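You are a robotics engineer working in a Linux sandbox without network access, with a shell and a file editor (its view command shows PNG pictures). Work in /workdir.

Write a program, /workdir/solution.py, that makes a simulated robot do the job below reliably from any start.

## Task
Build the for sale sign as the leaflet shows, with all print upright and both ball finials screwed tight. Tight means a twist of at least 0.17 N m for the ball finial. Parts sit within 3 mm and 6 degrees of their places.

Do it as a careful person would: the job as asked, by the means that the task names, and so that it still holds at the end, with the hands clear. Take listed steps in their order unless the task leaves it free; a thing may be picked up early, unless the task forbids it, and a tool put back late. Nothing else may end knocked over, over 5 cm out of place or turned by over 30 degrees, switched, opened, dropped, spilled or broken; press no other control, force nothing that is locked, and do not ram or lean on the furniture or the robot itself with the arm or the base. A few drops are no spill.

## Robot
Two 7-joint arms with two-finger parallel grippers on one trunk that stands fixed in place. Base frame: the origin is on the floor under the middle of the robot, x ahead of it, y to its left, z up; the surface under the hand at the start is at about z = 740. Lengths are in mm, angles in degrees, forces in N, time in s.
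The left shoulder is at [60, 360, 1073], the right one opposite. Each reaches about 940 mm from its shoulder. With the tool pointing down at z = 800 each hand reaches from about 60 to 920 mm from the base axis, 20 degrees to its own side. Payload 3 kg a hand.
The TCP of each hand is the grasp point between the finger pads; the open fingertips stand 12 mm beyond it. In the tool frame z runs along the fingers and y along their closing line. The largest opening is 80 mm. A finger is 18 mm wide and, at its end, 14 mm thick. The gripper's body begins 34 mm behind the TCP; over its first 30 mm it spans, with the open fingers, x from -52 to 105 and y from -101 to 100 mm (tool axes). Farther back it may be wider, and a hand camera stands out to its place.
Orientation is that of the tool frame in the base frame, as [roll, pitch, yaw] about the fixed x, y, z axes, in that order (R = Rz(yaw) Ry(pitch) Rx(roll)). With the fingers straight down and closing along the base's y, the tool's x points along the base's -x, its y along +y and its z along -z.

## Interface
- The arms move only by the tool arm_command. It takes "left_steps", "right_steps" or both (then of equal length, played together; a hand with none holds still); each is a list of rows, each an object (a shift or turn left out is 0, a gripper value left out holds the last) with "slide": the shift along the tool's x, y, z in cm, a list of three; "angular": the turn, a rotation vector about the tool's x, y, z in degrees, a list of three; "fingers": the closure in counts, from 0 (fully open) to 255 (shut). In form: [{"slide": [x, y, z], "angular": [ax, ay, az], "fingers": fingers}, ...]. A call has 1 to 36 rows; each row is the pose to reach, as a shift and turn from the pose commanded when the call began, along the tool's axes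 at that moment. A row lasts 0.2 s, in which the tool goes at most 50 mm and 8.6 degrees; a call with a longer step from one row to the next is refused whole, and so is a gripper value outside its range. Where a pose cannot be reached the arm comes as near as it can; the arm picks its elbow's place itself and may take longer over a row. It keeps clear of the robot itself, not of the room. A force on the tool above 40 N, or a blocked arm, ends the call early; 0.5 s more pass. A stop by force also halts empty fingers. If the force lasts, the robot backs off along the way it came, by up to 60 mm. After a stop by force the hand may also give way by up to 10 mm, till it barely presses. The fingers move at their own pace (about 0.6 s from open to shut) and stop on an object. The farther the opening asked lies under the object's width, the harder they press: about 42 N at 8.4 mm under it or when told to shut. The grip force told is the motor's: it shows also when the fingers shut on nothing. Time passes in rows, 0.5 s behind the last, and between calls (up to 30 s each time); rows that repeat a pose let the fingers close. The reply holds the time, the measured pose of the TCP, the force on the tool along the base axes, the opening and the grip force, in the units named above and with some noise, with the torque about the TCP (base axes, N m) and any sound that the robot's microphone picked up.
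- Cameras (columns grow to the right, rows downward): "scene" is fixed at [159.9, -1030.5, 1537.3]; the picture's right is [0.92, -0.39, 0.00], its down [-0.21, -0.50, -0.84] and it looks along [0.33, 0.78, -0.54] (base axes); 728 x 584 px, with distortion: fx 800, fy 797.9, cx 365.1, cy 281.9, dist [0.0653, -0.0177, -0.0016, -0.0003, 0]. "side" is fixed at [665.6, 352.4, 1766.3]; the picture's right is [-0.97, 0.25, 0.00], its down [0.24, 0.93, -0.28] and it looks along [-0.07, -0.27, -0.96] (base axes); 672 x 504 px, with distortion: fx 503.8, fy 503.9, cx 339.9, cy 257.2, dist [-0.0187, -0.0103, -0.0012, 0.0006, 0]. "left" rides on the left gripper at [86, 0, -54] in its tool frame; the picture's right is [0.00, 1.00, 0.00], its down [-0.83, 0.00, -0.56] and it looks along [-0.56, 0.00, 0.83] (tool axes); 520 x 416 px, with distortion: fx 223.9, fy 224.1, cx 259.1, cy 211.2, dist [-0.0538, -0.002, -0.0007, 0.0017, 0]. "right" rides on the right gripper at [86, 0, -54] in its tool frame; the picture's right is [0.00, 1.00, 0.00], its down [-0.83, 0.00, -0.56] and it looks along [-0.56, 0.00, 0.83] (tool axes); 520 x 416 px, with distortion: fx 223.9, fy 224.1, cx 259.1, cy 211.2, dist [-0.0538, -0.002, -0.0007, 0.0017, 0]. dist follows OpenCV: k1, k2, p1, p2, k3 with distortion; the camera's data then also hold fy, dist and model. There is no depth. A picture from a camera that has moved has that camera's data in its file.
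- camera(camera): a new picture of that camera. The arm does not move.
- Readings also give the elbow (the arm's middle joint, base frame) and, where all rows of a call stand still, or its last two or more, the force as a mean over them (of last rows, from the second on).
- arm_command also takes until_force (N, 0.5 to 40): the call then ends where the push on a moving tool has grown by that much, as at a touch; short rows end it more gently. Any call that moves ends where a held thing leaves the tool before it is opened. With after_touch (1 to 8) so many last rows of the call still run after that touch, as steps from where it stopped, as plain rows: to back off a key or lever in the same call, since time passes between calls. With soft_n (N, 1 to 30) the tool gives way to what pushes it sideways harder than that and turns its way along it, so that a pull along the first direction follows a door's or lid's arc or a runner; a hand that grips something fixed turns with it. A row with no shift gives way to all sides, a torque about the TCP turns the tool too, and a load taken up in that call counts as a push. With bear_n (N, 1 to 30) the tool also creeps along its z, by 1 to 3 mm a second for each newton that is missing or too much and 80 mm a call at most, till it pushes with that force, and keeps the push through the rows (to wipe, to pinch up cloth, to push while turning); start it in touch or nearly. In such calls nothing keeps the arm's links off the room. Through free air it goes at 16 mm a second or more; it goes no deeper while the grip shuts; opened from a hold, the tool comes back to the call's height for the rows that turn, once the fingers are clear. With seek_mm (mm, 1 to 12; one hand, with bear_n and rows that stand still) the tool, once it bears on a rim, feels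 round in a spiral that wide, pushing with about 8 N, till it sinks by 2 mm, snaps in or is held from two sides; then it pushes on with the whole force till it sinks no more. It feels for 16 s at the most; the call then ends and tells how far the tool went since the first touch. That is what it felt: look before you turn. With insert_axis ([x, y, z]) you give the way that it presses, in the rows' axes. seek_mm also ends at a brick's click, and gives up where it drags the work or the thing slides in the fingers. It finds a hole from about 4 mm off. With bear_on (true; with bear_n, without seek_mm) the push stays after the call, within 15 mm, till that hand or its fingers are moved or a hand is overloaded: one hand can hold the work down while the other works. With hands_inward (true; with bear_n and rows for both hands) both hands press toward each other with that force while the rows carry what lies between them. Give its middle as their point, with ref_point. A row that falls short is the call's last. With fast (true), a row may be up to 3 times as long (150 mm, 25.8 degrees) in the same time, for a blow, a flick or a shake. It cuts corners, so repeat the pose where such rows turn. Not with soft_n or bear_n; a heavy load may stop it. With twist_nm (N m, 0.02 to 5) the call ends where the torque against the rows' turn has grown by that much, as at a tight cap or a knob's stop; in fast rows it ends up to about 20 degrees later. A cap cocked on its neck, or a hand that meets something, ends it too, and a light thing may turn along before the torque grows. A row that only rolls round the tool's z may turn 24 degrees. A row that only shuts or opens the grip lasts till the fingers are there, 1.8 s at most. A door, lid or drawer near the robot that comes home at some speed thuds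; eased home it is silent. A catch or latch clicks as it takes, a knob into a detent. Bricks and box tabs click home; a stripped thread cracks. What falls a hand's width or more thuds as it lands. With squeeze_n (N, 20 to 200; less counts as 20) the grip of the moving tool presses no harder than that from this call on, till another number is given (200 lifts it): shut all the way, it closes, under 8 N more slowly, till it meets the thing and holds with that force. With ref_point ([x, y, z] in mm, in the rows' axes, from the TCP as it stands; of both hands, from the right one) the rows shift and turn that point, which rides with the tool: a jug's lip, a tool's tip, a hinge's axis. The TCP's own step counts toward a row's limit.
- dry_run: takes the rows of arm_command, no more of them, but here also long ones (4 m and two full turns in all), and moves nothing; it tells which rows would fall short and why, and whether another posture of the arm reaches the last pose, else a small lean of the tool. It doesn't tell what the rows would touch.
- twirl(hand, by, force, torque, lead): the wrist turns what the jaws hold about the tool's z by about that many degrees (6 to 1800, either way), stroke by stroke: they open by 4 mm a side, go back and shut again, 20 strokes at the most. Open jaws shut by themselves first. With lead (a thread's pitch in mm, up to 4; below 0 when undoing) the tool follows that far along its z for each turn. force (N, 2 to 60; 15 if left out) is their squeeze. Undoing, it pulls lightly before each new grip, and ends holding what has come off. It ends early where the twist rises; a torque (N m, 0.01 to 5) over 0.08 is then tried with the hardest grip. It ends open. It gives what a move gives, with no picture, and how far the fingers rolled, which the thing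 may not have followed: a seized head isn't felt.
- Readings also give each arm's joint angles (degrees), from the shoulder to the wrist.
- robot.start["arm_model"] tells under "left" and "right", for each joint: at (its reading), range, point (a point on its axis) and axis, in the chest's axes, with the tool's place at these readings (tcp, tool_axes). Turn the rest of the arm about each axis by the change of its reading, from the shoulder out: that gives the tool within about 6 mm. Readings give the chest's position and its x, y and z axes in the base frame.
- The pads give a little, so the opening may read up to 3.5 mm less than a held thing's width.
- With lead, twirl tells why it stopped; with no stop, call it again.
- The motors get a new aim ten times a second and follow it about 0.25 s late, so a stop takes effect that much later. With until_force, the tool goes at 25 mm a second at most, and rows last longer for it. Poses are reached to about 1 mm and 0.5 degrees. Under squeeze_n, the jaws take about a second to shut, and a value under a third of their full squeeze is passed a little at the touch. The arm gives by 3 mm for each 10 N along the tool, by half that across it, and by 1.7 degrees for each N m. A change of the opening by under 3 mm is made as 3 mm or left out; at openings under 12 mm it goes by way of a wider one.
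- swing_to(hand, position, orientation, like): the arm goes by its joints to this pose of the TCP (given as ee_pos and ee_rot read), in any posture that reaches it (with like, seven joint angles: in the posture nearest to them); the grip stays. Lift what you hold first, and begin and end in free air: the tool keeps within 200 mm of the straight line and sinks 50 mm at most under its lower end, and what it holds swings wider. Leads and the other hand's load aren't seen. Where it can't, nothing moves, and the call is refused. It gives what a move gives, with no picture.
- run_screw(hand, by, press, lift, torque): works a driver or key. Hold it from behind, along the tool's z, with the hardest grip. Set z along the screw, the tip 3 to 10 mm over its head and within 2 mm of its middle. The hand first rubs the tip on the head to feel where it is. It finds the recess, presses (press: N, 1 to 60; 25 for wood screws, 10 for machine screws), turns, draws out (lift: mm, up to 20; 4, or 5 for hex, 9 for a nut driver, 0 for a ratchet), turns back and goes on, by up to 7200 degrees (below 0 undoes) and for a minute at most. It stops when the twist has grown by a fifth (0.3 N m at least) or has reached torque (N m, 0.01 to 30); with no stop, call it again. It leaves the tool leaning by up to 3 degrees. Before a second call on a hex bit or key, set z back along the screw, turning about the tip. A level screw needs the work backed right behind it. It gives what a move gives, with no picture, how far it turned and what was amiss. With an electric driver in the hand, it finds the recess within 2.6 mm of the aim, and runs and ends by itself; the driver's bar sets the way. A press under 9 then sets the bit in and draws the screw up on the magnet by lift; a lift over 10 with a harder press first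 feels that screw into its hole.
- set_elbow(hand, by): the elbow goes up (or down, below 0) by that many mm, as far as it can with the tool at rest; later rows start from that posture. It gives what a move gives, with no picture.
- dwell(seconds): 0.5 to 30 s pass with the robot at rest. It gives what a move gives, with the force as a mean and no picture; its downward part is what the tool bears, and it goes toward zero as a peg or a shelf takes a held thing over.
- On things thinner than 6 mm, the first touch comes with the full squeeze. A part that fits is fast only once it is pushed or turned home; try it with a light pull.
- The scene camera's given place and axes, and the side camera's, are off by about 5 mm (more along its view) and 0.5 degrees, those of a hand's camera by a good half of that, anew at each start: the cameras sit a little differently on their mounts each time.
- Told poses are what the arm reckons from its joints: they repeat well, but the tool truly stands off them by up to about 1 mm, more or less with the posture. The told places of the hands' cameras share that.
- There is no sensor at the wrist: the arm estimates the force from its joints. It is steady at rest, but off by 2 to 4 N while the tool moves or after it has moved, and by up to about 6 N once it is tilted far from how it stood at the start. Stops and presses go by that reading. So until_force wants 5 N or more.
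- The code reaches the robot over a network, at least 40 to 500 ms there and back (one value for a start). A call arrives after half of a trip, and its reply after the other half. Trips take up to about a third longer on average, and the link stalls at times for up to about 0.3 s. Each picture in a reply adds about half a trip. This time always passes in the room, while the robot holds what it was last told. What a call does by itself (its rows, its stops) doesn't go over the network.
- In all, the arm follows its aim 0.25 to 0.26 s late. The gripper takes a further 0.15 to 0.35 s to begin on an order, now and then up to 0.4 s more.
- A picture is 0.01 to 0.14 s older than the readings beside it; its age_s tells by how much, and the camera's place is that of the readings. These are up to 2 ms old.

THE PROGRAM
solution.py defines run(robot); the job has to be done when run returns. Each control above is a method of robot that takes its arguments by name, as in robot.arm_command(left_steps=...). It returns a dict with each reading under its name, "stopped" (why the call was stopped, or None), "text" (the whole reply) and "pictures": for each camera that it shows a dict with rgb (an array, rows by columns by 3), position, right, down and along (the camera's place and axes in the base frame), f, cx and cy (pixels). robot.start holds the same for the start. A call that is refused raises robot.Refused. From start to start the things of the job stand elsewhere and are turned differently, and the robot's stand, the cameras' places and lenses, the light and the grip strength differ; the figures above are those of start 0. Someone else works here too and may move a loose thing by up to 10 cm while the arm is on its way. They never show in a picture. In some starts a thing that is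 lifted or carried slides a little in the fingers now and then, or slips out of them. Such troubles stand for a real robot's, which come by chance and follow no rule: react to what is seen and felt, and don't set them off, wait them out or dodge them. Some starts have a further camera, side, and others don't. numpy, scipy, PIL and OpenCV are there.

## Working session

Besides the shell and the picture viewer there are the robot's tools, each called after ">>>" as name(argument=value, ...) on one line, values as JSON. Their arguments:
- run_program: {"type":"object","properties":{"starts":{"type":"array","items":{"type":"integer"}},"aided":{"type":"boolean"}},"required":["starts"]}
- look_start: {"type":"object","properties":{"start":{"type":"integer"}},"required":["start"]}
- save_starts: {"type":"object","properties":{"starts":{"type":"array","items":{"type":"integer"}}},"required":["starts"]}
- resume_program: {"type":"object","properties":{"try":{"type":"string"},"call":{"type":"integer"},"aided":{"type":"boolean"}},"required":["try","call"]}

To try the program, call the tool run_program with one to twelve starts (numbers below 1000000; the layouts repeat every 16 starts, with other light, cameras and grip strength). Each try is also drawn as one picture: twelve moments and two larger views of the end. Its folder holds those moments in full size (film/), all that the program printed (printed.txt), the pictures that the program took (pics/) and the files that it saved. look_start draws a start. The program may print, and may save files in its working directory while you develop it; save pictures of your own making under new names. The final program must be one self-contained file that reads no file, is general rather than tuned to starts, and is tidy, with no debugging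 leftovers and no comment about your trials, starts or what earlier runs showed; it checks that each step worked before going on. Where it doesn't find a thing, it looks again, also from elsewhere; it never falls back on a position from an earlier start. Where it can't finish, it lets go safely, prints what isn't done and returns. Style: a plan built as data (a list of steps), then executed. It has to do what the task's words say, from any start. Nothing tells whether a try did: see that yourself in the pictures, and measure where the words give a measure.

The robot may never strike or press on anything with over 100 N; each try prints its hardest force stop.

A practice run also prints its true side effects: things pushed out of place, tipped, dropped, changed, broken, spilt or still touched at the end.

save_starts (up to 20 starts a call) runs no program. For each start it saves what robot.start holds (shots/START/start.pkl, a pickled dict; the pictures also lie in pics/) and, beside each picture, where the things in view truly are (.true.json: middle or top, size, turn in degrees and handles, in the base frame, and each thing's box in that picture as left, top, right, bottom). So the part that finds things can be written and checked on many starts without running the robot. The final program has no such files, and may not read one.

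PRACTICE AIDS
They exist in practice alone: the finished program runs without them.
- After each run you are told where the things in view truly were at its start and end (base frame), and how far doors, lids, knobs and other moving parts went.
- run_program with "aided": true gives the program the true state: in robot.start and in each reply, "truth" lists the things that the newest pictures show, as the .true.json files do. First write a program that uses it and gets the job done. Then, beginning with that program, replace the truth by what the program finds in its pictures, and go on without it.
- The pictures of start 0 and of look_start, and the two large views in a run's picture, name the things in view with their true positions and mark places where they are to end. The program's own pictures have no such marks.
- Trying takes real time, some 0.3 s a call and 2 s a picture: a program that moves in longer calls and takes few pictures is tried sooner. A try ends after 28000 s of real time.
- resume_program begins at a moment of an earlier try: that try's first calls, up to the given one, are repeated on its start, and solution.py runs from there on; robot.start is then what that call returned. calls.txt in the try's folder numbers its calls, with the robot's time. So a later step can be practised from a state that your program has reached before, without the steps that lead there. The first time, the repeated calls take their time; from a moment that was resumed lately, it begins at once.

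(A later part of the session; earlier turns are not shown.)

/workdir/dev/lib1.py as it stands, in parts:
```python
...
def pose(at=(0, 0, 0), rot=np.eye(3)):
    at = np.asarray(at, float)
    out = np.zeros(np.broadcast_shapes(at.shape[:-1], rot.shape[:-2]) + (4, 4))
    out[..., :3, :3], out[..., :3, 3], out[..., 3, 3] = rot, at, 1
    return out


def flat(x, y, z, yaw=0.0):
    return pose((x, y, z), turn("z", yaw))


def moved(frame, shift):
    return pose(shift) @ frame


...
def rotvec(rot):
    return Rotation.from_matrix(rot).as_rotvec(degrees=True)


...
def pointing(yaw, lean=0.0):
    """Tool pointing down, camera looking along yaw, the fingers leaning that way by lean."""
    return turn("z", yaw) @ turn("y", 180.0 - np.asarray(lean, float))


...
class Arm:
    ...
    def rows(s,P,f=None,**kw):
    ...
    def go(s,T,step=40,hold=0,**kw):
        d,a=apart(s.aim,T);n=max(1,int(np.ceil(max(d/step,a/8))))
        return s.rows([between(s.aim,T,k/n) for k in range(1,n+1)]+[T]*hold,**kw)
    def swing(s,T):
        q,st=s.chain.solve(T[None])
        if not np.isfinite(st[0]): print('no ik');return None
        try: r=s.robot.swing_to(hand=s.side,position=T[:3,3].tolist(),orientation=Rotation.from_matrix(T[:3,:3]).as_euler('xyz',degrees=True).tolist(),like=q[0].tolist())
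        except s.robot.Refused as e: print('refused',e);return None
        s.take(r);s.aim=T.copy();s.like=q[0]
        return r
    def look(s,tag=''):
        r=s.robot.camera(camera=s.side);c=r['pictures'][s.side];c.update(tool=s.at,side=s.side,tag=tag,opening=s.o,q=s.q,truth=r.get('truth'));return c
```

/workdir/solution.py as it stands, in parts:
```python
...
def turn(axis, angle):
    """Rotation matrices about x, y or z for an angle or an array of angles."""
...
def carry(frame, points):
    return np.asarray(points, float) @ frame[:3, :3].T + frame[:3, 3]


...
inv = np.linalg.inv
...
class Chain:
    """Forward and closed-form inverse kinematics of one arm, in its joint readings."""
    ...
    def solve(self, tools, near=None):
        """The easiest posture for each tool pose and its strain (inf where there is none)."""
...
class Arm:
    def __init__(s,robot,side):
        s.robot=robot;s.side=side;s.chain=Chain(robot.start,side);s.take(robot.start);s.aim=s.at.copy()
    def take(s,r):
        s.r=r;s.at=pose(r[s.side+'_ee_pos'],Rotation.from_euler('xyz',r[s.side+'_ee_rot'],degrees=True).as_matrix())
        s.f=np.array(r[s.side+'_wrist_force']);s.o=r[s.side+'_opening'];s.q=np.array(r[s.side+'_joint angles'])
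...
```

View /workdir/tmp/a.png

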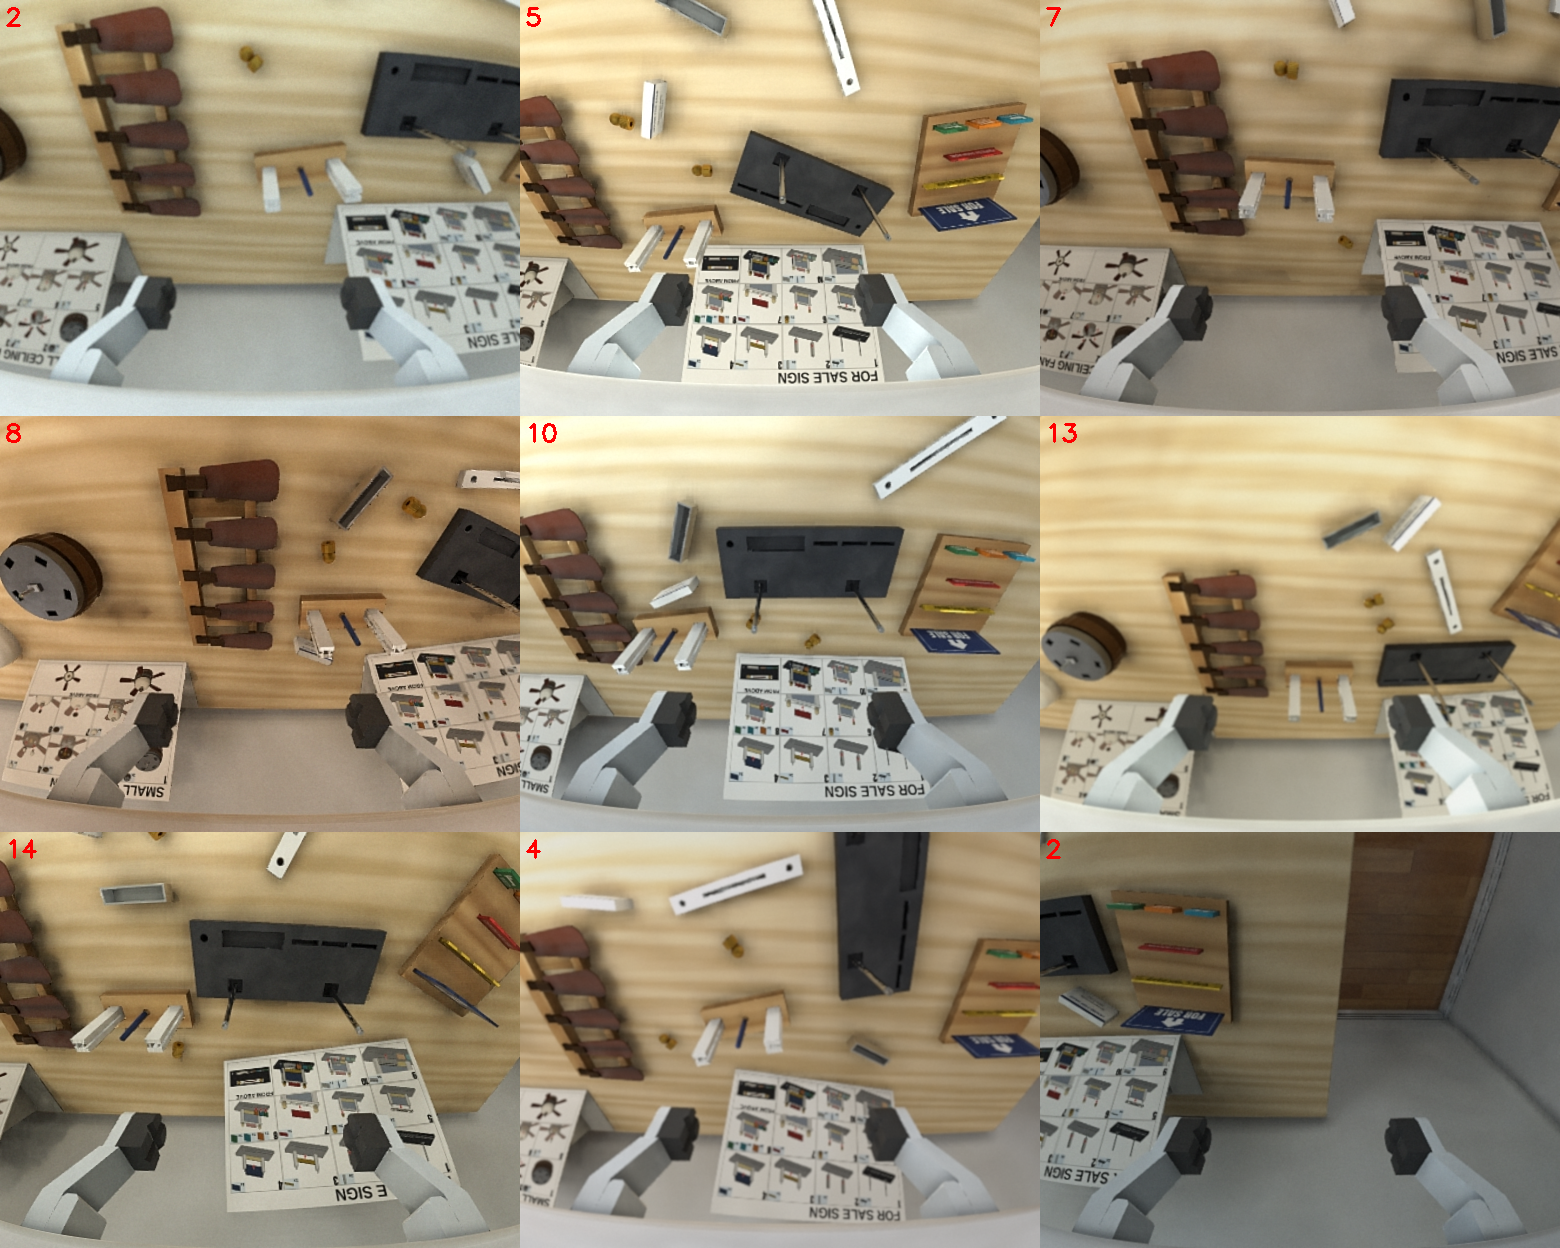

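```bash
cd /workdir; cat dev/lib1.py > dev/lib2.py; cat >> dev/lib2.py <<'E'
np.set_printoptions(suppress=True,linewidth=200,precision=1)
B=flat(637.06,-2.15,740,-89.48)
def brief(r):
    skip=('left_','right_','chest','time','left joints','right joints')
    return ' | '.join(l for l in r['text'].split('\n') if not l.startswith(skip))
def show(a,tag,ref=None):
    print(tag,round(a.r['time'],1),'err',(a.at-(a.aim if ref is None else ref))[:3,3],'rot',np.round(rotvec(a.at[:3,:3]@(a.aim if ref is None else ref)[:3,:3].T),1),'z',a.at[2,3],'F',a.f,'o',a.o,brief(a.r))
def cnt(mm): return int(round(255*(1-mm/80)))
def grip(a,mm,**kw): return a.rows([a.aim],f=cnt(mm),**kw)
E
cat dev/lib2.py > solution.py; cat >> solution.py <<'E'
def run(robot):
    L=Arm(robot,'left');R=Arm(robot,'right')
    L.swing(pose([380,520,1100],pointing(0)))
    T=pose([775.5,-229.3,873],pointing(-4))
    R.swing(moved(T,[0,0,90]));show(R,'swing');print(R.q,R.like)
    R.rows([R.aim]*3);show(R,'rest')
    for d in ([.3,0,0],[.3,0,0],[-.3,0,0],[0,.3,0],[0,.3,0],[0,-.3,0]):
        p=R.at.copy();R.go(moved(R.aim,d));print(d,(R.at-p)[:3,3],(R.at-R.aim)[:3,3])
    grip(R,40);show(R,'open40')
    R.go(T);show(R,'down')
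    grip(R,0);show(R,'shut')
    R.go(moved(T,[0,0,30]),step=10);show(R,'lift');R.go(moved(T,[0,0,180]))
    P=B@pose([88,40,174+123],pointing(90))
    R.swing(moved(P,[0,0,12]));show(R,'over');R.look()
    R.go(moved(P,[2,1,3]));show(R,'off',P)
    R.go(moved(P,[2,1,-6]),step=2,until_force=6);show(R,'touch',P)
    R.rows([R.aim]*2);show(R,'rest',P)
    R.rows([R.aim]*2,bear_n=8,seek_mm=4);show(R,'seek',P);R.aim=R.at.copy()
    R.rows([R.aim]*2);show(R,'rest',P)
    R.go(moved(R.aim,[0,0,-100]),step=5,until_force=10);show(R,'down',P)
    R.rows([R.aim]*2,bear_n=8,seek_mm=4);show(R,'seek',P);R.aim=R.at.copy()
    grip(R,40);show(R,'open',P);R.go(moved(R.aim,[0,0,100]));R.look()
E
```

```text
(no output)
```

>>> run_program(starts=[0])

```text
start 0: the program ran to its end; ended at 52 s after 26 calls; force stops 0; side effects: none; picture: runs/008_start0/film.png
truly, at the start (base frame, mm): sign base middle [638.0, -2.0, 827.0], turned -90.0 degrees; phone strip middle [718.0, 334.0, 762.0], turned -91.0 degrees; for sale panel middle [778.0, 333.0, 792.0], turned -91.0 degrees; open house plate middle [658.0, 335.0, 765.0], turned -91.0 degrees; green feature tile middle [597.0, 276.0, 769.0], turned -91.0 degrees; teal feature tile middle [599.0, 396.0, 769.0], turned -91.0 degrees; orange feature tile middle [598.0, 336.0, 769.0], turned -91.0 degrees; grooved post middle [776.0, -229.0, 816.0], turned -94.0 degrees; grooved post middle [768.0, -348.0, 816.0], turned -94.0 degrees; top rail middle [509.0, 93.0, 747.0], turned -81.0 degrees; card holder middle [777.0, -77.0, 757.0], turned 16.0 degrees; business card pack middle [642.0, -411.0, 765.0], turned -8.0 degrees; desk pen middle [772.0, -288.0, 806.0], turned -94.0 degrees; ball finial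 middle [499.0, -233.0, 752.0], turned 46.0 degrees; ball finial middle [765.0, -173.0, 752.0], turned 178.0 degrees; slotted panel holder middle [688.0, 335.0, 750.0], turned -91.0 degrees
truly, at the end (base frame, mm): sign base middle [637.0, -3.0, 827.0], turned -90.0 degrees; phone strip middle [718.0, 334.0, 762.0], turned -91.0 degrees; for sale panel middle [778.0, 333.0, 792.0], turned -91.0 degrees; open house plate middle [658.0, 335.0, 765.0], turned -91.0 degrees; green feature tile middle [597.0, 276.0, 769.0], turned -91.0 degrees; teal feature tile middle [599.0, 396.0, 769.0], turned -91.0 degrees; orange feature tile middle [598.0, 336.0, 769.0], turned -91.0 degrees; grooved post middle [678.0, -90.0, 822.0], turned -89.0 degrees; grooved post middle [768.0, -348.0, 816.0], turned -94.0 degrees; top rail middle [509.0, 93.0, 747.0], turned -81.0 degrees; card holder middle [777.0, -77.0, 757.0], turned 16.0 degrees; business card pack middle [642.0, -411.0, 765.0], turned -8.0 degrees; desk pen middle [772.0, -288.0, 806.0], turned -94.0 degrees; ball finial middle [499.0, -233.0, 752.0], turned 46.0 degrees; ball finial middle [765.0, -173.0, 752.0], turned 178.0 degrees; post holder middle [772.0, -288.0, 754.0], turned -94.0 degrees
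] z 962.7 F [-0.4  0.1 -0.3] o 80.0 
[0.3, 0, 0] [ 0.   0.  -0.1] [-0.2 -0.2 -0.4]
[0.3, 0, 0] [0.  0.  0.1] [-0.5 -0.2 -0.3]
[-0.3, 0, 0] [ 0.   0.  -0.1] [-0.2 -0.2 -0.4]
[0, 0.3, 0] [0.  0.1 0. ] [-0.2 -0.4 -0.4]
[0, 0.3, 0] [0.1 1.  0. ] [-0.1  0.3 -0.4]
[0, -0.3, 0] [0. 0. 0.] [-0.1  0.6 -0.4]
open40 12.9 err [-0.5 -0.4 -0.4] rot [-0.  -0.1  0.1] z 962.6 F [-0.1  0.1 -0.1] o 40.0 
down 14.3 err [0.1 0.  0.5] rot [-0.  -0.2  0.1] z 873.5 F [-0.5 -0.2  0.4] o 40.0 
shut 15.7 err [ 0.1  0.  -0.3] rot [-0.  -0.1  0.1] z 872.7 F [-0.3 -0.3  0.2] o 24.0 
lift 17.1 err [-0.4 -0.2  0.5] rot [-0.  -0.1  0.1] z 903.5 F [ 0.6 -0.6 -1.5] o 24.0 
over 21.0 err [-0.1 -0.2  0.1] rot [ 0.2 -0.1 -0. ] z 1049.1 F [ 0.3 -1.1  0. ] o 24.0 
off 23.2 err [1.7 1.  2.6] rot [ 0.1  0.  -0. ] z 1039.6 F [-0.3 -0.6 -0.4] o 24.0 
STOP stopped in row 5 (right hand): the force on the tool changed by as much as was asked; the commanded pose now lies on the row's line, as far along as the tool got []
touch 25.1 err [ 1.7  1.2 -0.2] rot [ 0.1  0.  -0. ] z 1036.8 F [ 0.3 -0.7  0.8] o 24.0 stopped in row 5 (right hand): the force on the tool changed by as much as was asked; the commanded pose now lies on the row's line, as far along as the tool got
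rest 26.3 err [ 1.8  1.3 -0.2] rot [ 0.1 -0.1 -0. ] z 1036.8 F [ 0.2 -0.7  0.9] o 24.0 
seek 37.3 err [ -0.1  -0.3 -80.6] rot [ 0.  -0.7 -0. ] z 956.4 F [-0.2  0.2  1. ] o 24.0 the right tool went since the first touch: [-1.6, -1.7, -80.4]
rest 38.5 err [ -0.1  -0.3 -80.6] rot [ 0.  -0.7 -0. ] z 956.4 F [-0.1  0.   0.9] o 24.0 
STOP stopped in row 18 (right hand): the force on the tool changed by as much as was asked; the commanded pose now lies on the row's line, as far along as the tool got []
down 42.9 err [   0.    -0.1 -157.1] rot [ 0.  -0.7 -0. ] z 879.9 F [0.7 0.5 1.3] o 24.0 stopped in row 18 (right hand): the force on the tool changed by as much as was asked; the commanded pose now lies on the row's line, as far along as the tool got
STOP stopped in row 2 (right hand): it sank and bears again, or is held from two sides; the commanded pose is now the measured one []
seek 48.7 err [  -0.7   -1.2 -157.4] rot [ 0.1 -1.   0.1] z 879.6 F [-1.1 -0.7  1. ] o 24.0 the right tool went since the first touch: [-0.5, -0.9, 0.0] | stopped in row 2 (right hand): it sank and bears again, or is held from two sides; the commanded pose is now the measured one
open 50.1 err [  -0.7   -1.1 -157.4] rot [ 0.1 -1.   0.2] z 879.6 F [ 0.1  0.  -0.4] o 40.0
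```

```bash
cd /workdir
cat >> dev/lib2.py <<'E'
import builtins
LOG=open('log.txt','w')
def print(*a): builtins.print(*a,file=LOG,flush=True)
def brief(r):
    skip=('left_','right_','chest','time','left joints','right joints')
    return ' | '.join(l[:150] for l in r['text'].split('\n') if not l.startswith(skip))
def pick(a,part,T,op,lift,tag):
    a.swing(moved(T,[0,0,max(100,1020-T[2,3])]));grip(a,op);a.go(moved(T,[0,0,20]));a.go(T,step=8);grip(a,0);show(a,tag+' shut')
    G=inv(part)@a.at
    a.go(moved(T,[0,0,25]),step=8);a.go(moved(T,[0,0,lift]));show(a,tag+' lifted');return G
def seek(a,mm=3,n=8):
    r=a.rows([a.aim]*2,bear_n=n,seek_mm=mm,insert_axis=(-a.aim[2,:3]).tolist());a.aim=a.at.copy();return r
def put(a,P,depth,tag,op,low=0,off=(0,0)):
    a.swing(moved(P,[0,0,max(depth+25,1000-P[2,3])]));a.go(moved(P,[*off,depth+4]));a.look()
    for k in range(3):
        a.go(moved(a.aim,[0,0,P[2,3]+low-(0 if low else 3)-a.aim[2,3]]),step=5,until_force=6);show(a,tag+' touch',P)
        if a.at[2,3]-P[2,3]<low+2: break
        seek(a);show(a,tag+' seek',P)
    if op: grip(a,op);show(a,tag+' open',P);a.go(moved(a.aim,[0,0,max(60,1000-a.aim[2,3])]))
E
cat dev/lib2.py > solution.py; cat >> solution.py <<'E'
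def run(robot):
    L=Arm(robot,'left');R=Arm(robot,'right')
    PL=pose([380,520,1100],pointing(0));PR=pose([380,-520,1100],pointing(0))
    L.swing(PL)
    for (x,y),s in (((775.5,-229.3),88),((767.5,-348),-88)):
        part=flat(x,y,750,-94);G=pick(R,part,part@pose([0,0,123],pointing(90)),40,180,'post')
        put(R,B@flat(s,40,15.5)@G,158.5,'post',40)
    R.swing(PR)
    RK=flat(688,335,740,-91)
    part=RK@flat(0,30,6);G=pick(L,part,part@pose([10,0,27],pointing(180,-20)),20,180,'strip')
    put(L,B@flat(0,40,24)@G,125,'strip',20,low=50)
    part=RK@flat(0,90,6);G=pick(L,part,part@pose([0,0,85],pointing(180,-10)),20,180,'panel')
    put(L,B@flat(0,40,56)@G,93,'panel',20)
    part=flat(509,93,740,-81);G=pick(L,part,part@pose([0,0,13.5],pointing(0,0)),45,200,'rail')
    put(L,B@flat(0,40,149)@G,25,'rail',45)
    L.swing(PL)
    c=np.array([499,-233,752.]);Rf=turn('z',46)@turn('y',90);part=pose(c-Rf[:,2]*19.5,Rf)
    T=pose(carry(part,[0,0,12])+[0,0,2],pointing(46,-45))
    G=pick(R,part,T,45,200,'finial');R.look()
    for yaw in range(0,360,30):
        P=B@flat(88,40,174,yaw)@G;print(yaw,P[:3,2],P[:3,0],R.chain.solve(P[None])[1])
    best=max(range(0,360,15),key=lambda yaw:(B@flat(88,40,174,yaw)@G)[0,2]);P=B@flat(88,40,174,best)@G
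    R.swing(moved(P,[0,0,40]));R.go(moved(P,[0,0,4]));R.look()
    R.go(moved(P,[0,0,-12]),step=2,until_force=6);show(R,'fin touch',P)
    seek(R);show(R,'fin seek',P);R.look()
E
```

```text
(no output)
```

>>> run_program(starts=[0])

```text
start 0: the program ran to its end; ended at 158 s after 82 calls; force stops 2, the hardest at 45 N; side effects: sg finial0 is still touched; picture: runs/009_start0/film.png
truly, at the start (base frame, mm): sign base middle [638.0, -2.0, 827.0], turned -90.0 degrees; phone strip middle [718.0, 334.0, 762.0], turned -91.0 degrees; for sale panel middle [778.0, 333.0, 792.0], turned -91.0 degrees; open house plate middle [658.0, 335.0, 765.0], turned -91.0 degrees; green feature tile middle [597.0, 276.0, 769.0], turned -91.0 degrees; teal feature tile middle [599.0, 396.0, 769.0], turned -91.0 degrees; orange feature tile middle [598.0, 336.0, 769.0], turned -91.0 degrees; grooved post middle [776.0, -229.0, 816.0], turned -94.0 degrees; grooved post middle [768.0, -348.0, 816.0], turned -94.0 degrees; top rail middle [509.0, 93.0, 747.0], turned -81.0 degrees; card holder middle [777.0, -77.0, 757.0], turned 16.0 degrees; business card pack middle [642.0, -411.0, 765.0], turned -8.0 degrees; desk pen middle [772.0, -288.0, 806.0], turned -94.0 degrees; ball finial middle [499.0, -233.0, 752.0], turned 46.0 degrees; ball finial middle [765.0, -173.0, 752.0], turned 178.0 degrees; slotted panel holder middle [688.0, 335.0, 750.0], turned -91.0 degrees
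truly, at the end (base frame, mm): sign base middle [638.0, -2.0, 827.0], turned -90.0 degrees; phone strip middle [718.0, 334.0, 762.0], turned -91.0 degrees; for sale panel middle [783.0, 334.0, 792.0], turned -91.0 degrees; open house plate middle [658.0, 335.0, 765.0], turned -91.0 degrees; green feature tile middle [597.0, 276.0, 769.0], turned -91.0 degrees; teal feature tile middle [599.0, 396.0, 769.0], turned -91.0 degrees; orange feature tile middle [598.0, 336.0, 769.0], turned -91.0 degrees; grooved post middle [678.0, -90.0, 822.0], turned -90.0 degrees; grooved post middle [677.0, 86.0, 822.0], turned -90.0 degrees; top rail middle [677.0, -1.0, 896.0], turned -90.0 degrees; card holder middle [777.0, -77.0, 757.0], turned 16.0 degrees; business card pack middle [642.0, -411.0, 765.0], turned -8.0 degrees; desk pen middle [772.0, -288.0, 806.0], turned -94.0 degrees; ball finial middle [678.0, -90.0, 930.0], turned -179.0 degrees; ball finial middle [765.0, -173.0, 752.0], turned 178.0 degrees; post holder middle [772.0, -288.0, 754.0], turned -94.0 degrees
```

```bash
cd /workdir; grep -v ^STOP runs/009_start0/log.txt | sed 's/stopped in row [0-9]* (\(left\|right\) hand): //; s/the force on the tool changed.*/TOUCH/; s/; the commanded.*//; s/the \(left\|right\) tool went since the first touch/went/' | cut -c1-220
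```

```text
post shut 9.9 err [0.2 0.  0.1] rot [ 0.1  0.1 -0. ] z 873.1 F [-0.1  0.   0.8] o 24.0 
post lifted 13.2 err [-0.2 -0.2 -0.8] rot [ 0.   0.2 -0. ] z 1052.2 F [-0.3 -0.8 -0.2] o 24.0 
post touch 24.1 err [ 0.1 -0.1  1.3] rot [ 0.3  0.1 -0. ] z 879.9 F [-0.2  0.1  0.1] o 24.0 TOUCH
post open 25.5 err [ 0.1 -0.1  1.3] rot [ 0.3  0.1 -0. ] z 879.9 F [-0.2 -0.1  0.2] o 40.0 
post shut 35.7 err [-0.1 -0.4  0.1] rot [-0.  -0.1 -0.1] z 873.1 F [ 0.5 -0.3  1.6] o 24.0 
post lifted 38.9 err [-0.1  0.  -0.4] rot [-0.   0.  -0.1] z 1052.6 F [ 0.1 -0.1 -0.8] o 24.0 
post touch 50.3 err [0.4 0.2 1.2] rot [0.2 0.1 0.1] z 879.8 F [-0.5  0.2  1.1] o 24.0 TOUCH
post open 51.7 err [0.4 0.2 1.2] rot [0.1 0.1 0.1] z 879.8 F [-0.6  0.1  0.9] o 40.0 
strip shut 67.2 err [-0.8  0.   1. ] rot [-0.4  0.9 -0.1] z 805.5 F [-0.3 -1.2  5.9] o 0.0 stops so far: 2, the hardest at 45 N
strip lifted 70.1 err [ 2.6  1.7 -1. ] rot [-0.6  1.2 -0.2] z 952.0 F [ 0.   1.  -0.2] o 0.0 stops so far: 2, the hardest at 45 N
strip touch 78.5 err [-0.3  0.2 49.4] rot [0.  0.2 0.1] z 872.9 F [-0.7 -1.   0.5] o 0.0 stops so far: 2, the hardest at 45 N
strip open 79.9 err [-0.4  0.2 49.6] rot [0.  0.2 0.1] z 873.1 F [-0.7 -1.1  0.6] o 20.0 stops so far: 2, the hardest at 45 N
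panel shut 89.5 err [ 5.7 -0.4 19.8] rot [ 0.3 -1.4 -0.2] z 850.8 F [ 1.1 -1.7 29.4] o 0.0 stops so far: 2, the hardest at 45 N
panel lifted 92.8 err [-0.2 -0.2  0.5] rot [ 0.   0.  -0.2] z 1011.5 F [ 0.1 -1.2 -0.5] o 0.0 stops so far: 2, the hardest at 45 N
panel touch 101.9 err [ 0.  -0.3 -2.9] rot [-0.   0.1  0.1] z 897.9 F [-2.2 -0.6  0.4] o 0.0 stops so far: 2, the hardest at 45 N
panel open 103.3 err [-0.1 -0.4 -2.9] rot [0.1 0.1 0.1] z 897.9 F [-2.2 -0.4  0.4] o 20.0 stops so far: 2, the hardest at 45 N
rail shut 115.8 err [-0.1  0.2  0. ] rot [ 0.1 -0.2 -0. ] z 753.5 F [-0.1 -0.7  0.5] o 25.4 stops so far: 2, the hardest at 45 N
rail lifted 119.2 err [-0.3  0.2 -0.8] rot [ 0.2 -0.1 -0.1] z 952.7 F [-0.6 -0.4 -1.1] o 25.4 stops so far: 2, the hardest at 45 N
rail touch 125.9 err [-0.1 -0.3  0. ] rot [-0.1 -0.2 -0.1] z 902.5 F [-0.7  0.5  1.3] o 25.4 stops so far: 2, the hardest at 45 N | TOUCH
rail open 127.5 err [ 0.  -0.2  0. ] rot [ 0.  -0.2 -0.1] z 902.5 F [-0.6  0.7  1.3] o 44.4 stops so far: 2, the hardest at 45 N
finial shut 140.8 err [0.4 0.1 1. ] rot [ 0.1 -0.1  0.1] z 755.0 F [ 0.6 -1.3  3.3] o 23.2 stops so far: 2, the hardest at 45 N
finial lifted 144.2 err [-0.4 -0.5  0.1] rot [0.  0.1 0. ] z 954.1 F [-1.5 -0.3 -1.9] o 23.2 stops so far: 2, the hardest at 45 N
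0 [ 0.  -0.7 -0.7] [-0.   0.7 -0.7] [4.9]
30 [ 0.4 -0.6 -0.7] [-0.4  0.6 -0.7] [2.]
60 [ 0.6 -0.3 -0.7] [-0.6  0.3 -0.7] [1.2]
90 [ 0.7  0.  -0.7] [-0.7 -0.  -0.7] [0.9]
120 [ 0.6  0.4 -0.7] [-0.6 -0.4 -0.7] [1.1]
150 [ 0.3  0.6 -0.7] [-0.3 -0.6 -0.7] [0.6]
180 [-0.   0.7 -0.7] [ 0.  -0.7 -0.7] [0.3]
210 [-0.4  0.6 -0.7] [ 0.4 -0.6 -0.7] [0.2]
240 [-0.6  0.3 -0.7] [ 0.6 -0.3 -0.7] [0.1]
270 [-0.7 -0.  -0.7] [ 0.7  0.  -0.7] [inf]
300 [-0.6 -0.4 -0.7] [ 0.6  0.4 -0.7] [inf]
330 [-0.3 -0.6 -0.7] [ 0.3  0.6 -0.7] [inf]
fin touch 152.3 err [ 0.6  0.2 -1. ] rot [ 0.3 -0.2 -0.1] z 925.4 F [-0.6  0.2  0.6] o 23.2 stops so far: 2, the hardest at 45 N | TOUCH
fin seek 157.5 err [ 0.8  0.1 -3.3] rot [ 0.1 -0.2  0.1] z 923.1 F [-1.4 -0.4  0.4] o 23.2 went: [0.6, 0.3, 0.1] | stops so far: 2, the hardest at 45 N | it sank and bears again, or is held from two sides
```

```bash
cd /workdir
tail -3 runs/009_start0/calls.txt
python3 - <<'E'
s=open('/workdir/dev/lib2.py').read()
s=s.replace("s.chain=Chain(robot.start,side)","s.chain=Chain({'arm_model':{k:{'point':[[60,360*g,0]],'axis':[[0,0,-g]],'range':[[-164.0, 164.0], [-99.0, 99.0], [-164.0, 164.0], [6.0, 174.0], [-164.0, 164.0], [-33.0, 179.0], [-209.0, 119.0]]} for k,g in(('left',1),('right',-1))},'chest position':[0,0,1073.2]},side)")
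s=s.replace("'left joints','right joints')\n    return ' | '.join(l[:150]","'left joints','right joints','stops so far')\n    return ' | '.join(l[:250]")
open('/workdir/dev/lib2.py','w').write(s)
E
cat dev/lib2.py > solution.py; cat >> solution.py <<'E'
def run(robot):
    print(list(robot.start))
    L=Arm(robot,'left');R=Arm(robot,'right')
    grip(R,45);show(R,'open');R.look()
    R.go(R.aim@pose([0,0,-40]));R.look();R.go(moved(R.aim,[0,0,80]))
    P=B@pose([88,40,170.5+14],pointing(90))
    R.swing(moved(P,[0,0,60]));R.look();R.go(P,step=15);show(R,'around',P)
    for k in range(3):
        r=robot.twirl(hand='right',by=1800,force=20,torque=0.25,lead=1.25);R.take(r);R.aim=R.at.copy();show(R,'twirl',P);print(R.q,r['right_ft_torque'],[k for k in r if not k.startswith(('left_','right_'))])
        if r['stopped']: break
    R.go(moved(R.aim,[0,0,60]));R.look()
E
```

```text
80 152.3 s arm_command
81 157.5 s arm_command
82 157.8 s camera
```

>>> resume_program(try="runs/009_start0", call=81)

```text
start 0: the program ran to its end; ended at 352 s after 13 calls; force stops 2, the hardest at 45 N; side effects: none; picture: runs/010_start0/film.png
truly, at the start (base frame, mm): sign base middle [638.0, -2.0, 827.0], turned -90.0 degrees; phone strip middle [718.0, 334.0, 762.0], turned -91.0 degrees; for sale panel middle [778.0, 333.0, 792.0], turned -91.0 degrees; open house plate middle [658.0, 335.0, 765.0], turned -91.0 degrees; green feature tile middle [597.0, 276.0, 769.0], turned -91.0 degrees; teal feature tile middle [599.0, 396.0, 769.0], turned -91.0 degrees; orange feature tile middle [598.0, 336.0, 769.0], turned -91.0 degrees; grooved post middle [776.0, -229.0, 816.0], turned -94.0 degrees; grooved post middle [768.0, -348.0, 816.0], turned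 -94.0 degrees; top rail middle [509.0, 93.0, 747.0], turned -81.0 degrees; card holder middle [777.0, -77.0, 757.0], turned 16.0 degrees; business card pack middle [642.0, -411.0, 765.0], turned -8.0 degrees; desk pen middle [772.0, -288.0, 806.0], turned -94.0 degrees; ball finial middle [499.0, -233.0, 752.0], turned 46.0 degrees; ball finial middle [765.0, -173.0, 752.0], turned 178.0 degrees; slotted panel holder middle [688.0, 335.0, 750.0], turned -91.0 degrees
truly, at the end (base frame, mm): sign base middle [637.0, -2.0, 827.0], turned -90.0 degrees; phone strip middle [718.0, 334.0, 762.0], turned -91.0 degrees; for sale panel middle [783.0, 334.0, 792.0], turned -91.0 degrees; open house plate middle [658.0, 335.0, 765.0], turned -91.0 degrees; green feature tile middle [597.0, 276.0, 769.0], turned -91.0 degrees; teal feature tile middle [599.0, 396.0, 769.0], turned -91.0 degrees; orange feature tile middle [598.0, 336.0, 769.0], turned -91.0 degrees; grooved post middle [678.0, -90.0, 822.0], turned -90.0 degrees; grooved post middle [677.0, 86.0, 822.0], turned -90.0 degrees; top rail middle [677.0, -1.0, 896.0], turned -90.0 degrees; card holder middle [777.0, -77.0, 757.0], turned 16.0 degrees; business card pack middle [642.0, -411.0, 765.0], turned -8.0 degrees; desk pen middle [772.0, -288.0, 806.0], turned -94.0 degrees; ball finial middle [678.0, -90.0, 922.0], turned 118.0 degrees; ball finial middle [765.0, -173.0, 752.0], turned 178.0 degrees; post holder middle [772.0, -288.0, 754.0], turned -94.0 degrees
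```

```bash
cd /workdir; cat $(ls -d runs/* | tail -1)/log.txt | cut -c1-900
```

```text
['stopped', 'text', 'time', 'left_ee_pos', 'left_ee_rot', 'left_wrist_force', 'left_mean force', 'left_ft_torque', 'left_opening', 'left_gripper_force', 'left_joint angles', 'left_elbow', 'right_ee_pos', 'right_ee_rot', 'right_wrist_force', 'right_mean force', 'right_ft_torque', 'right_opening', 'right_gripper_force', 'right_joint angles', 'right_elbow', "right joints allow a turn about the tool's z of", 'the right tool went since the first touch', 'chest position', 'chest axes', 'stops so far', 'stopped in row 2 (right hand)', 'pictures', 'arm_model']
open 158.9 err [-0.1  0.1  0. ] rot [0. 0. 0.] z 923.1 F [-0.7  0.1  0.7] o 45.2 
around 166.9 err [0.1 0.2 0. ] rot [-0.2  0.1  0.1] z 924.5 F [-0.1  0.9  1.5] o 45.2 
twirl 234.9 err [ 0.3  0.1 -3.3] rot [  -0.     0.6 -100.5] z 921.2 F [-0.2  1.   0.4] o 37.4 fingers rolled: 1000.0 | strokes: 7
[ 35.   32.  -13.3  96.7   9.4  52.6 117.9] [0.02, 0.02, 0.09] ['stopped', 'text', 'time', 'chest position', 'chest axes', 'stops so far', 'fingers rolled', 'strokes', 'pictures']
twirl 300.7 err [ 0.3 -0.6 -6.2] rot [   0.2   -0.  -101. ] z 918.3 F [ 1.1 -0.6  0. ] o 37.4 fingers rolled: 900.0 | strokes: 6
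[ 34.7  32.  -12.9  97.2   8.7  51.7 118.8] [0.28, 0.18, 0.32] ['stopped', 'text', 'time', 'chest position', 'chest axes', 'stops so far', 'fingers rolled', 'strokes', 'pictures']
twirl 350.5 err [ 1.2 -0.1 -7.4] rot [-0.   0.3 14.1] z 917.1 F [0.5 0.5 0.8] o 37.0 fingers rolled: 425.0 | strokes: 5 | stopped: the twist at the wrist rose to the torque asked for
[17.7 31.9  6.7 96.7 -4.4 51.9 11.6] [0.03, 0.11, 0.12] ['stopped', 'text', 'time', 'chest position', 'chest axes', 'stops so far', 'fingers rolled', 'strokes', 'pictures']
```

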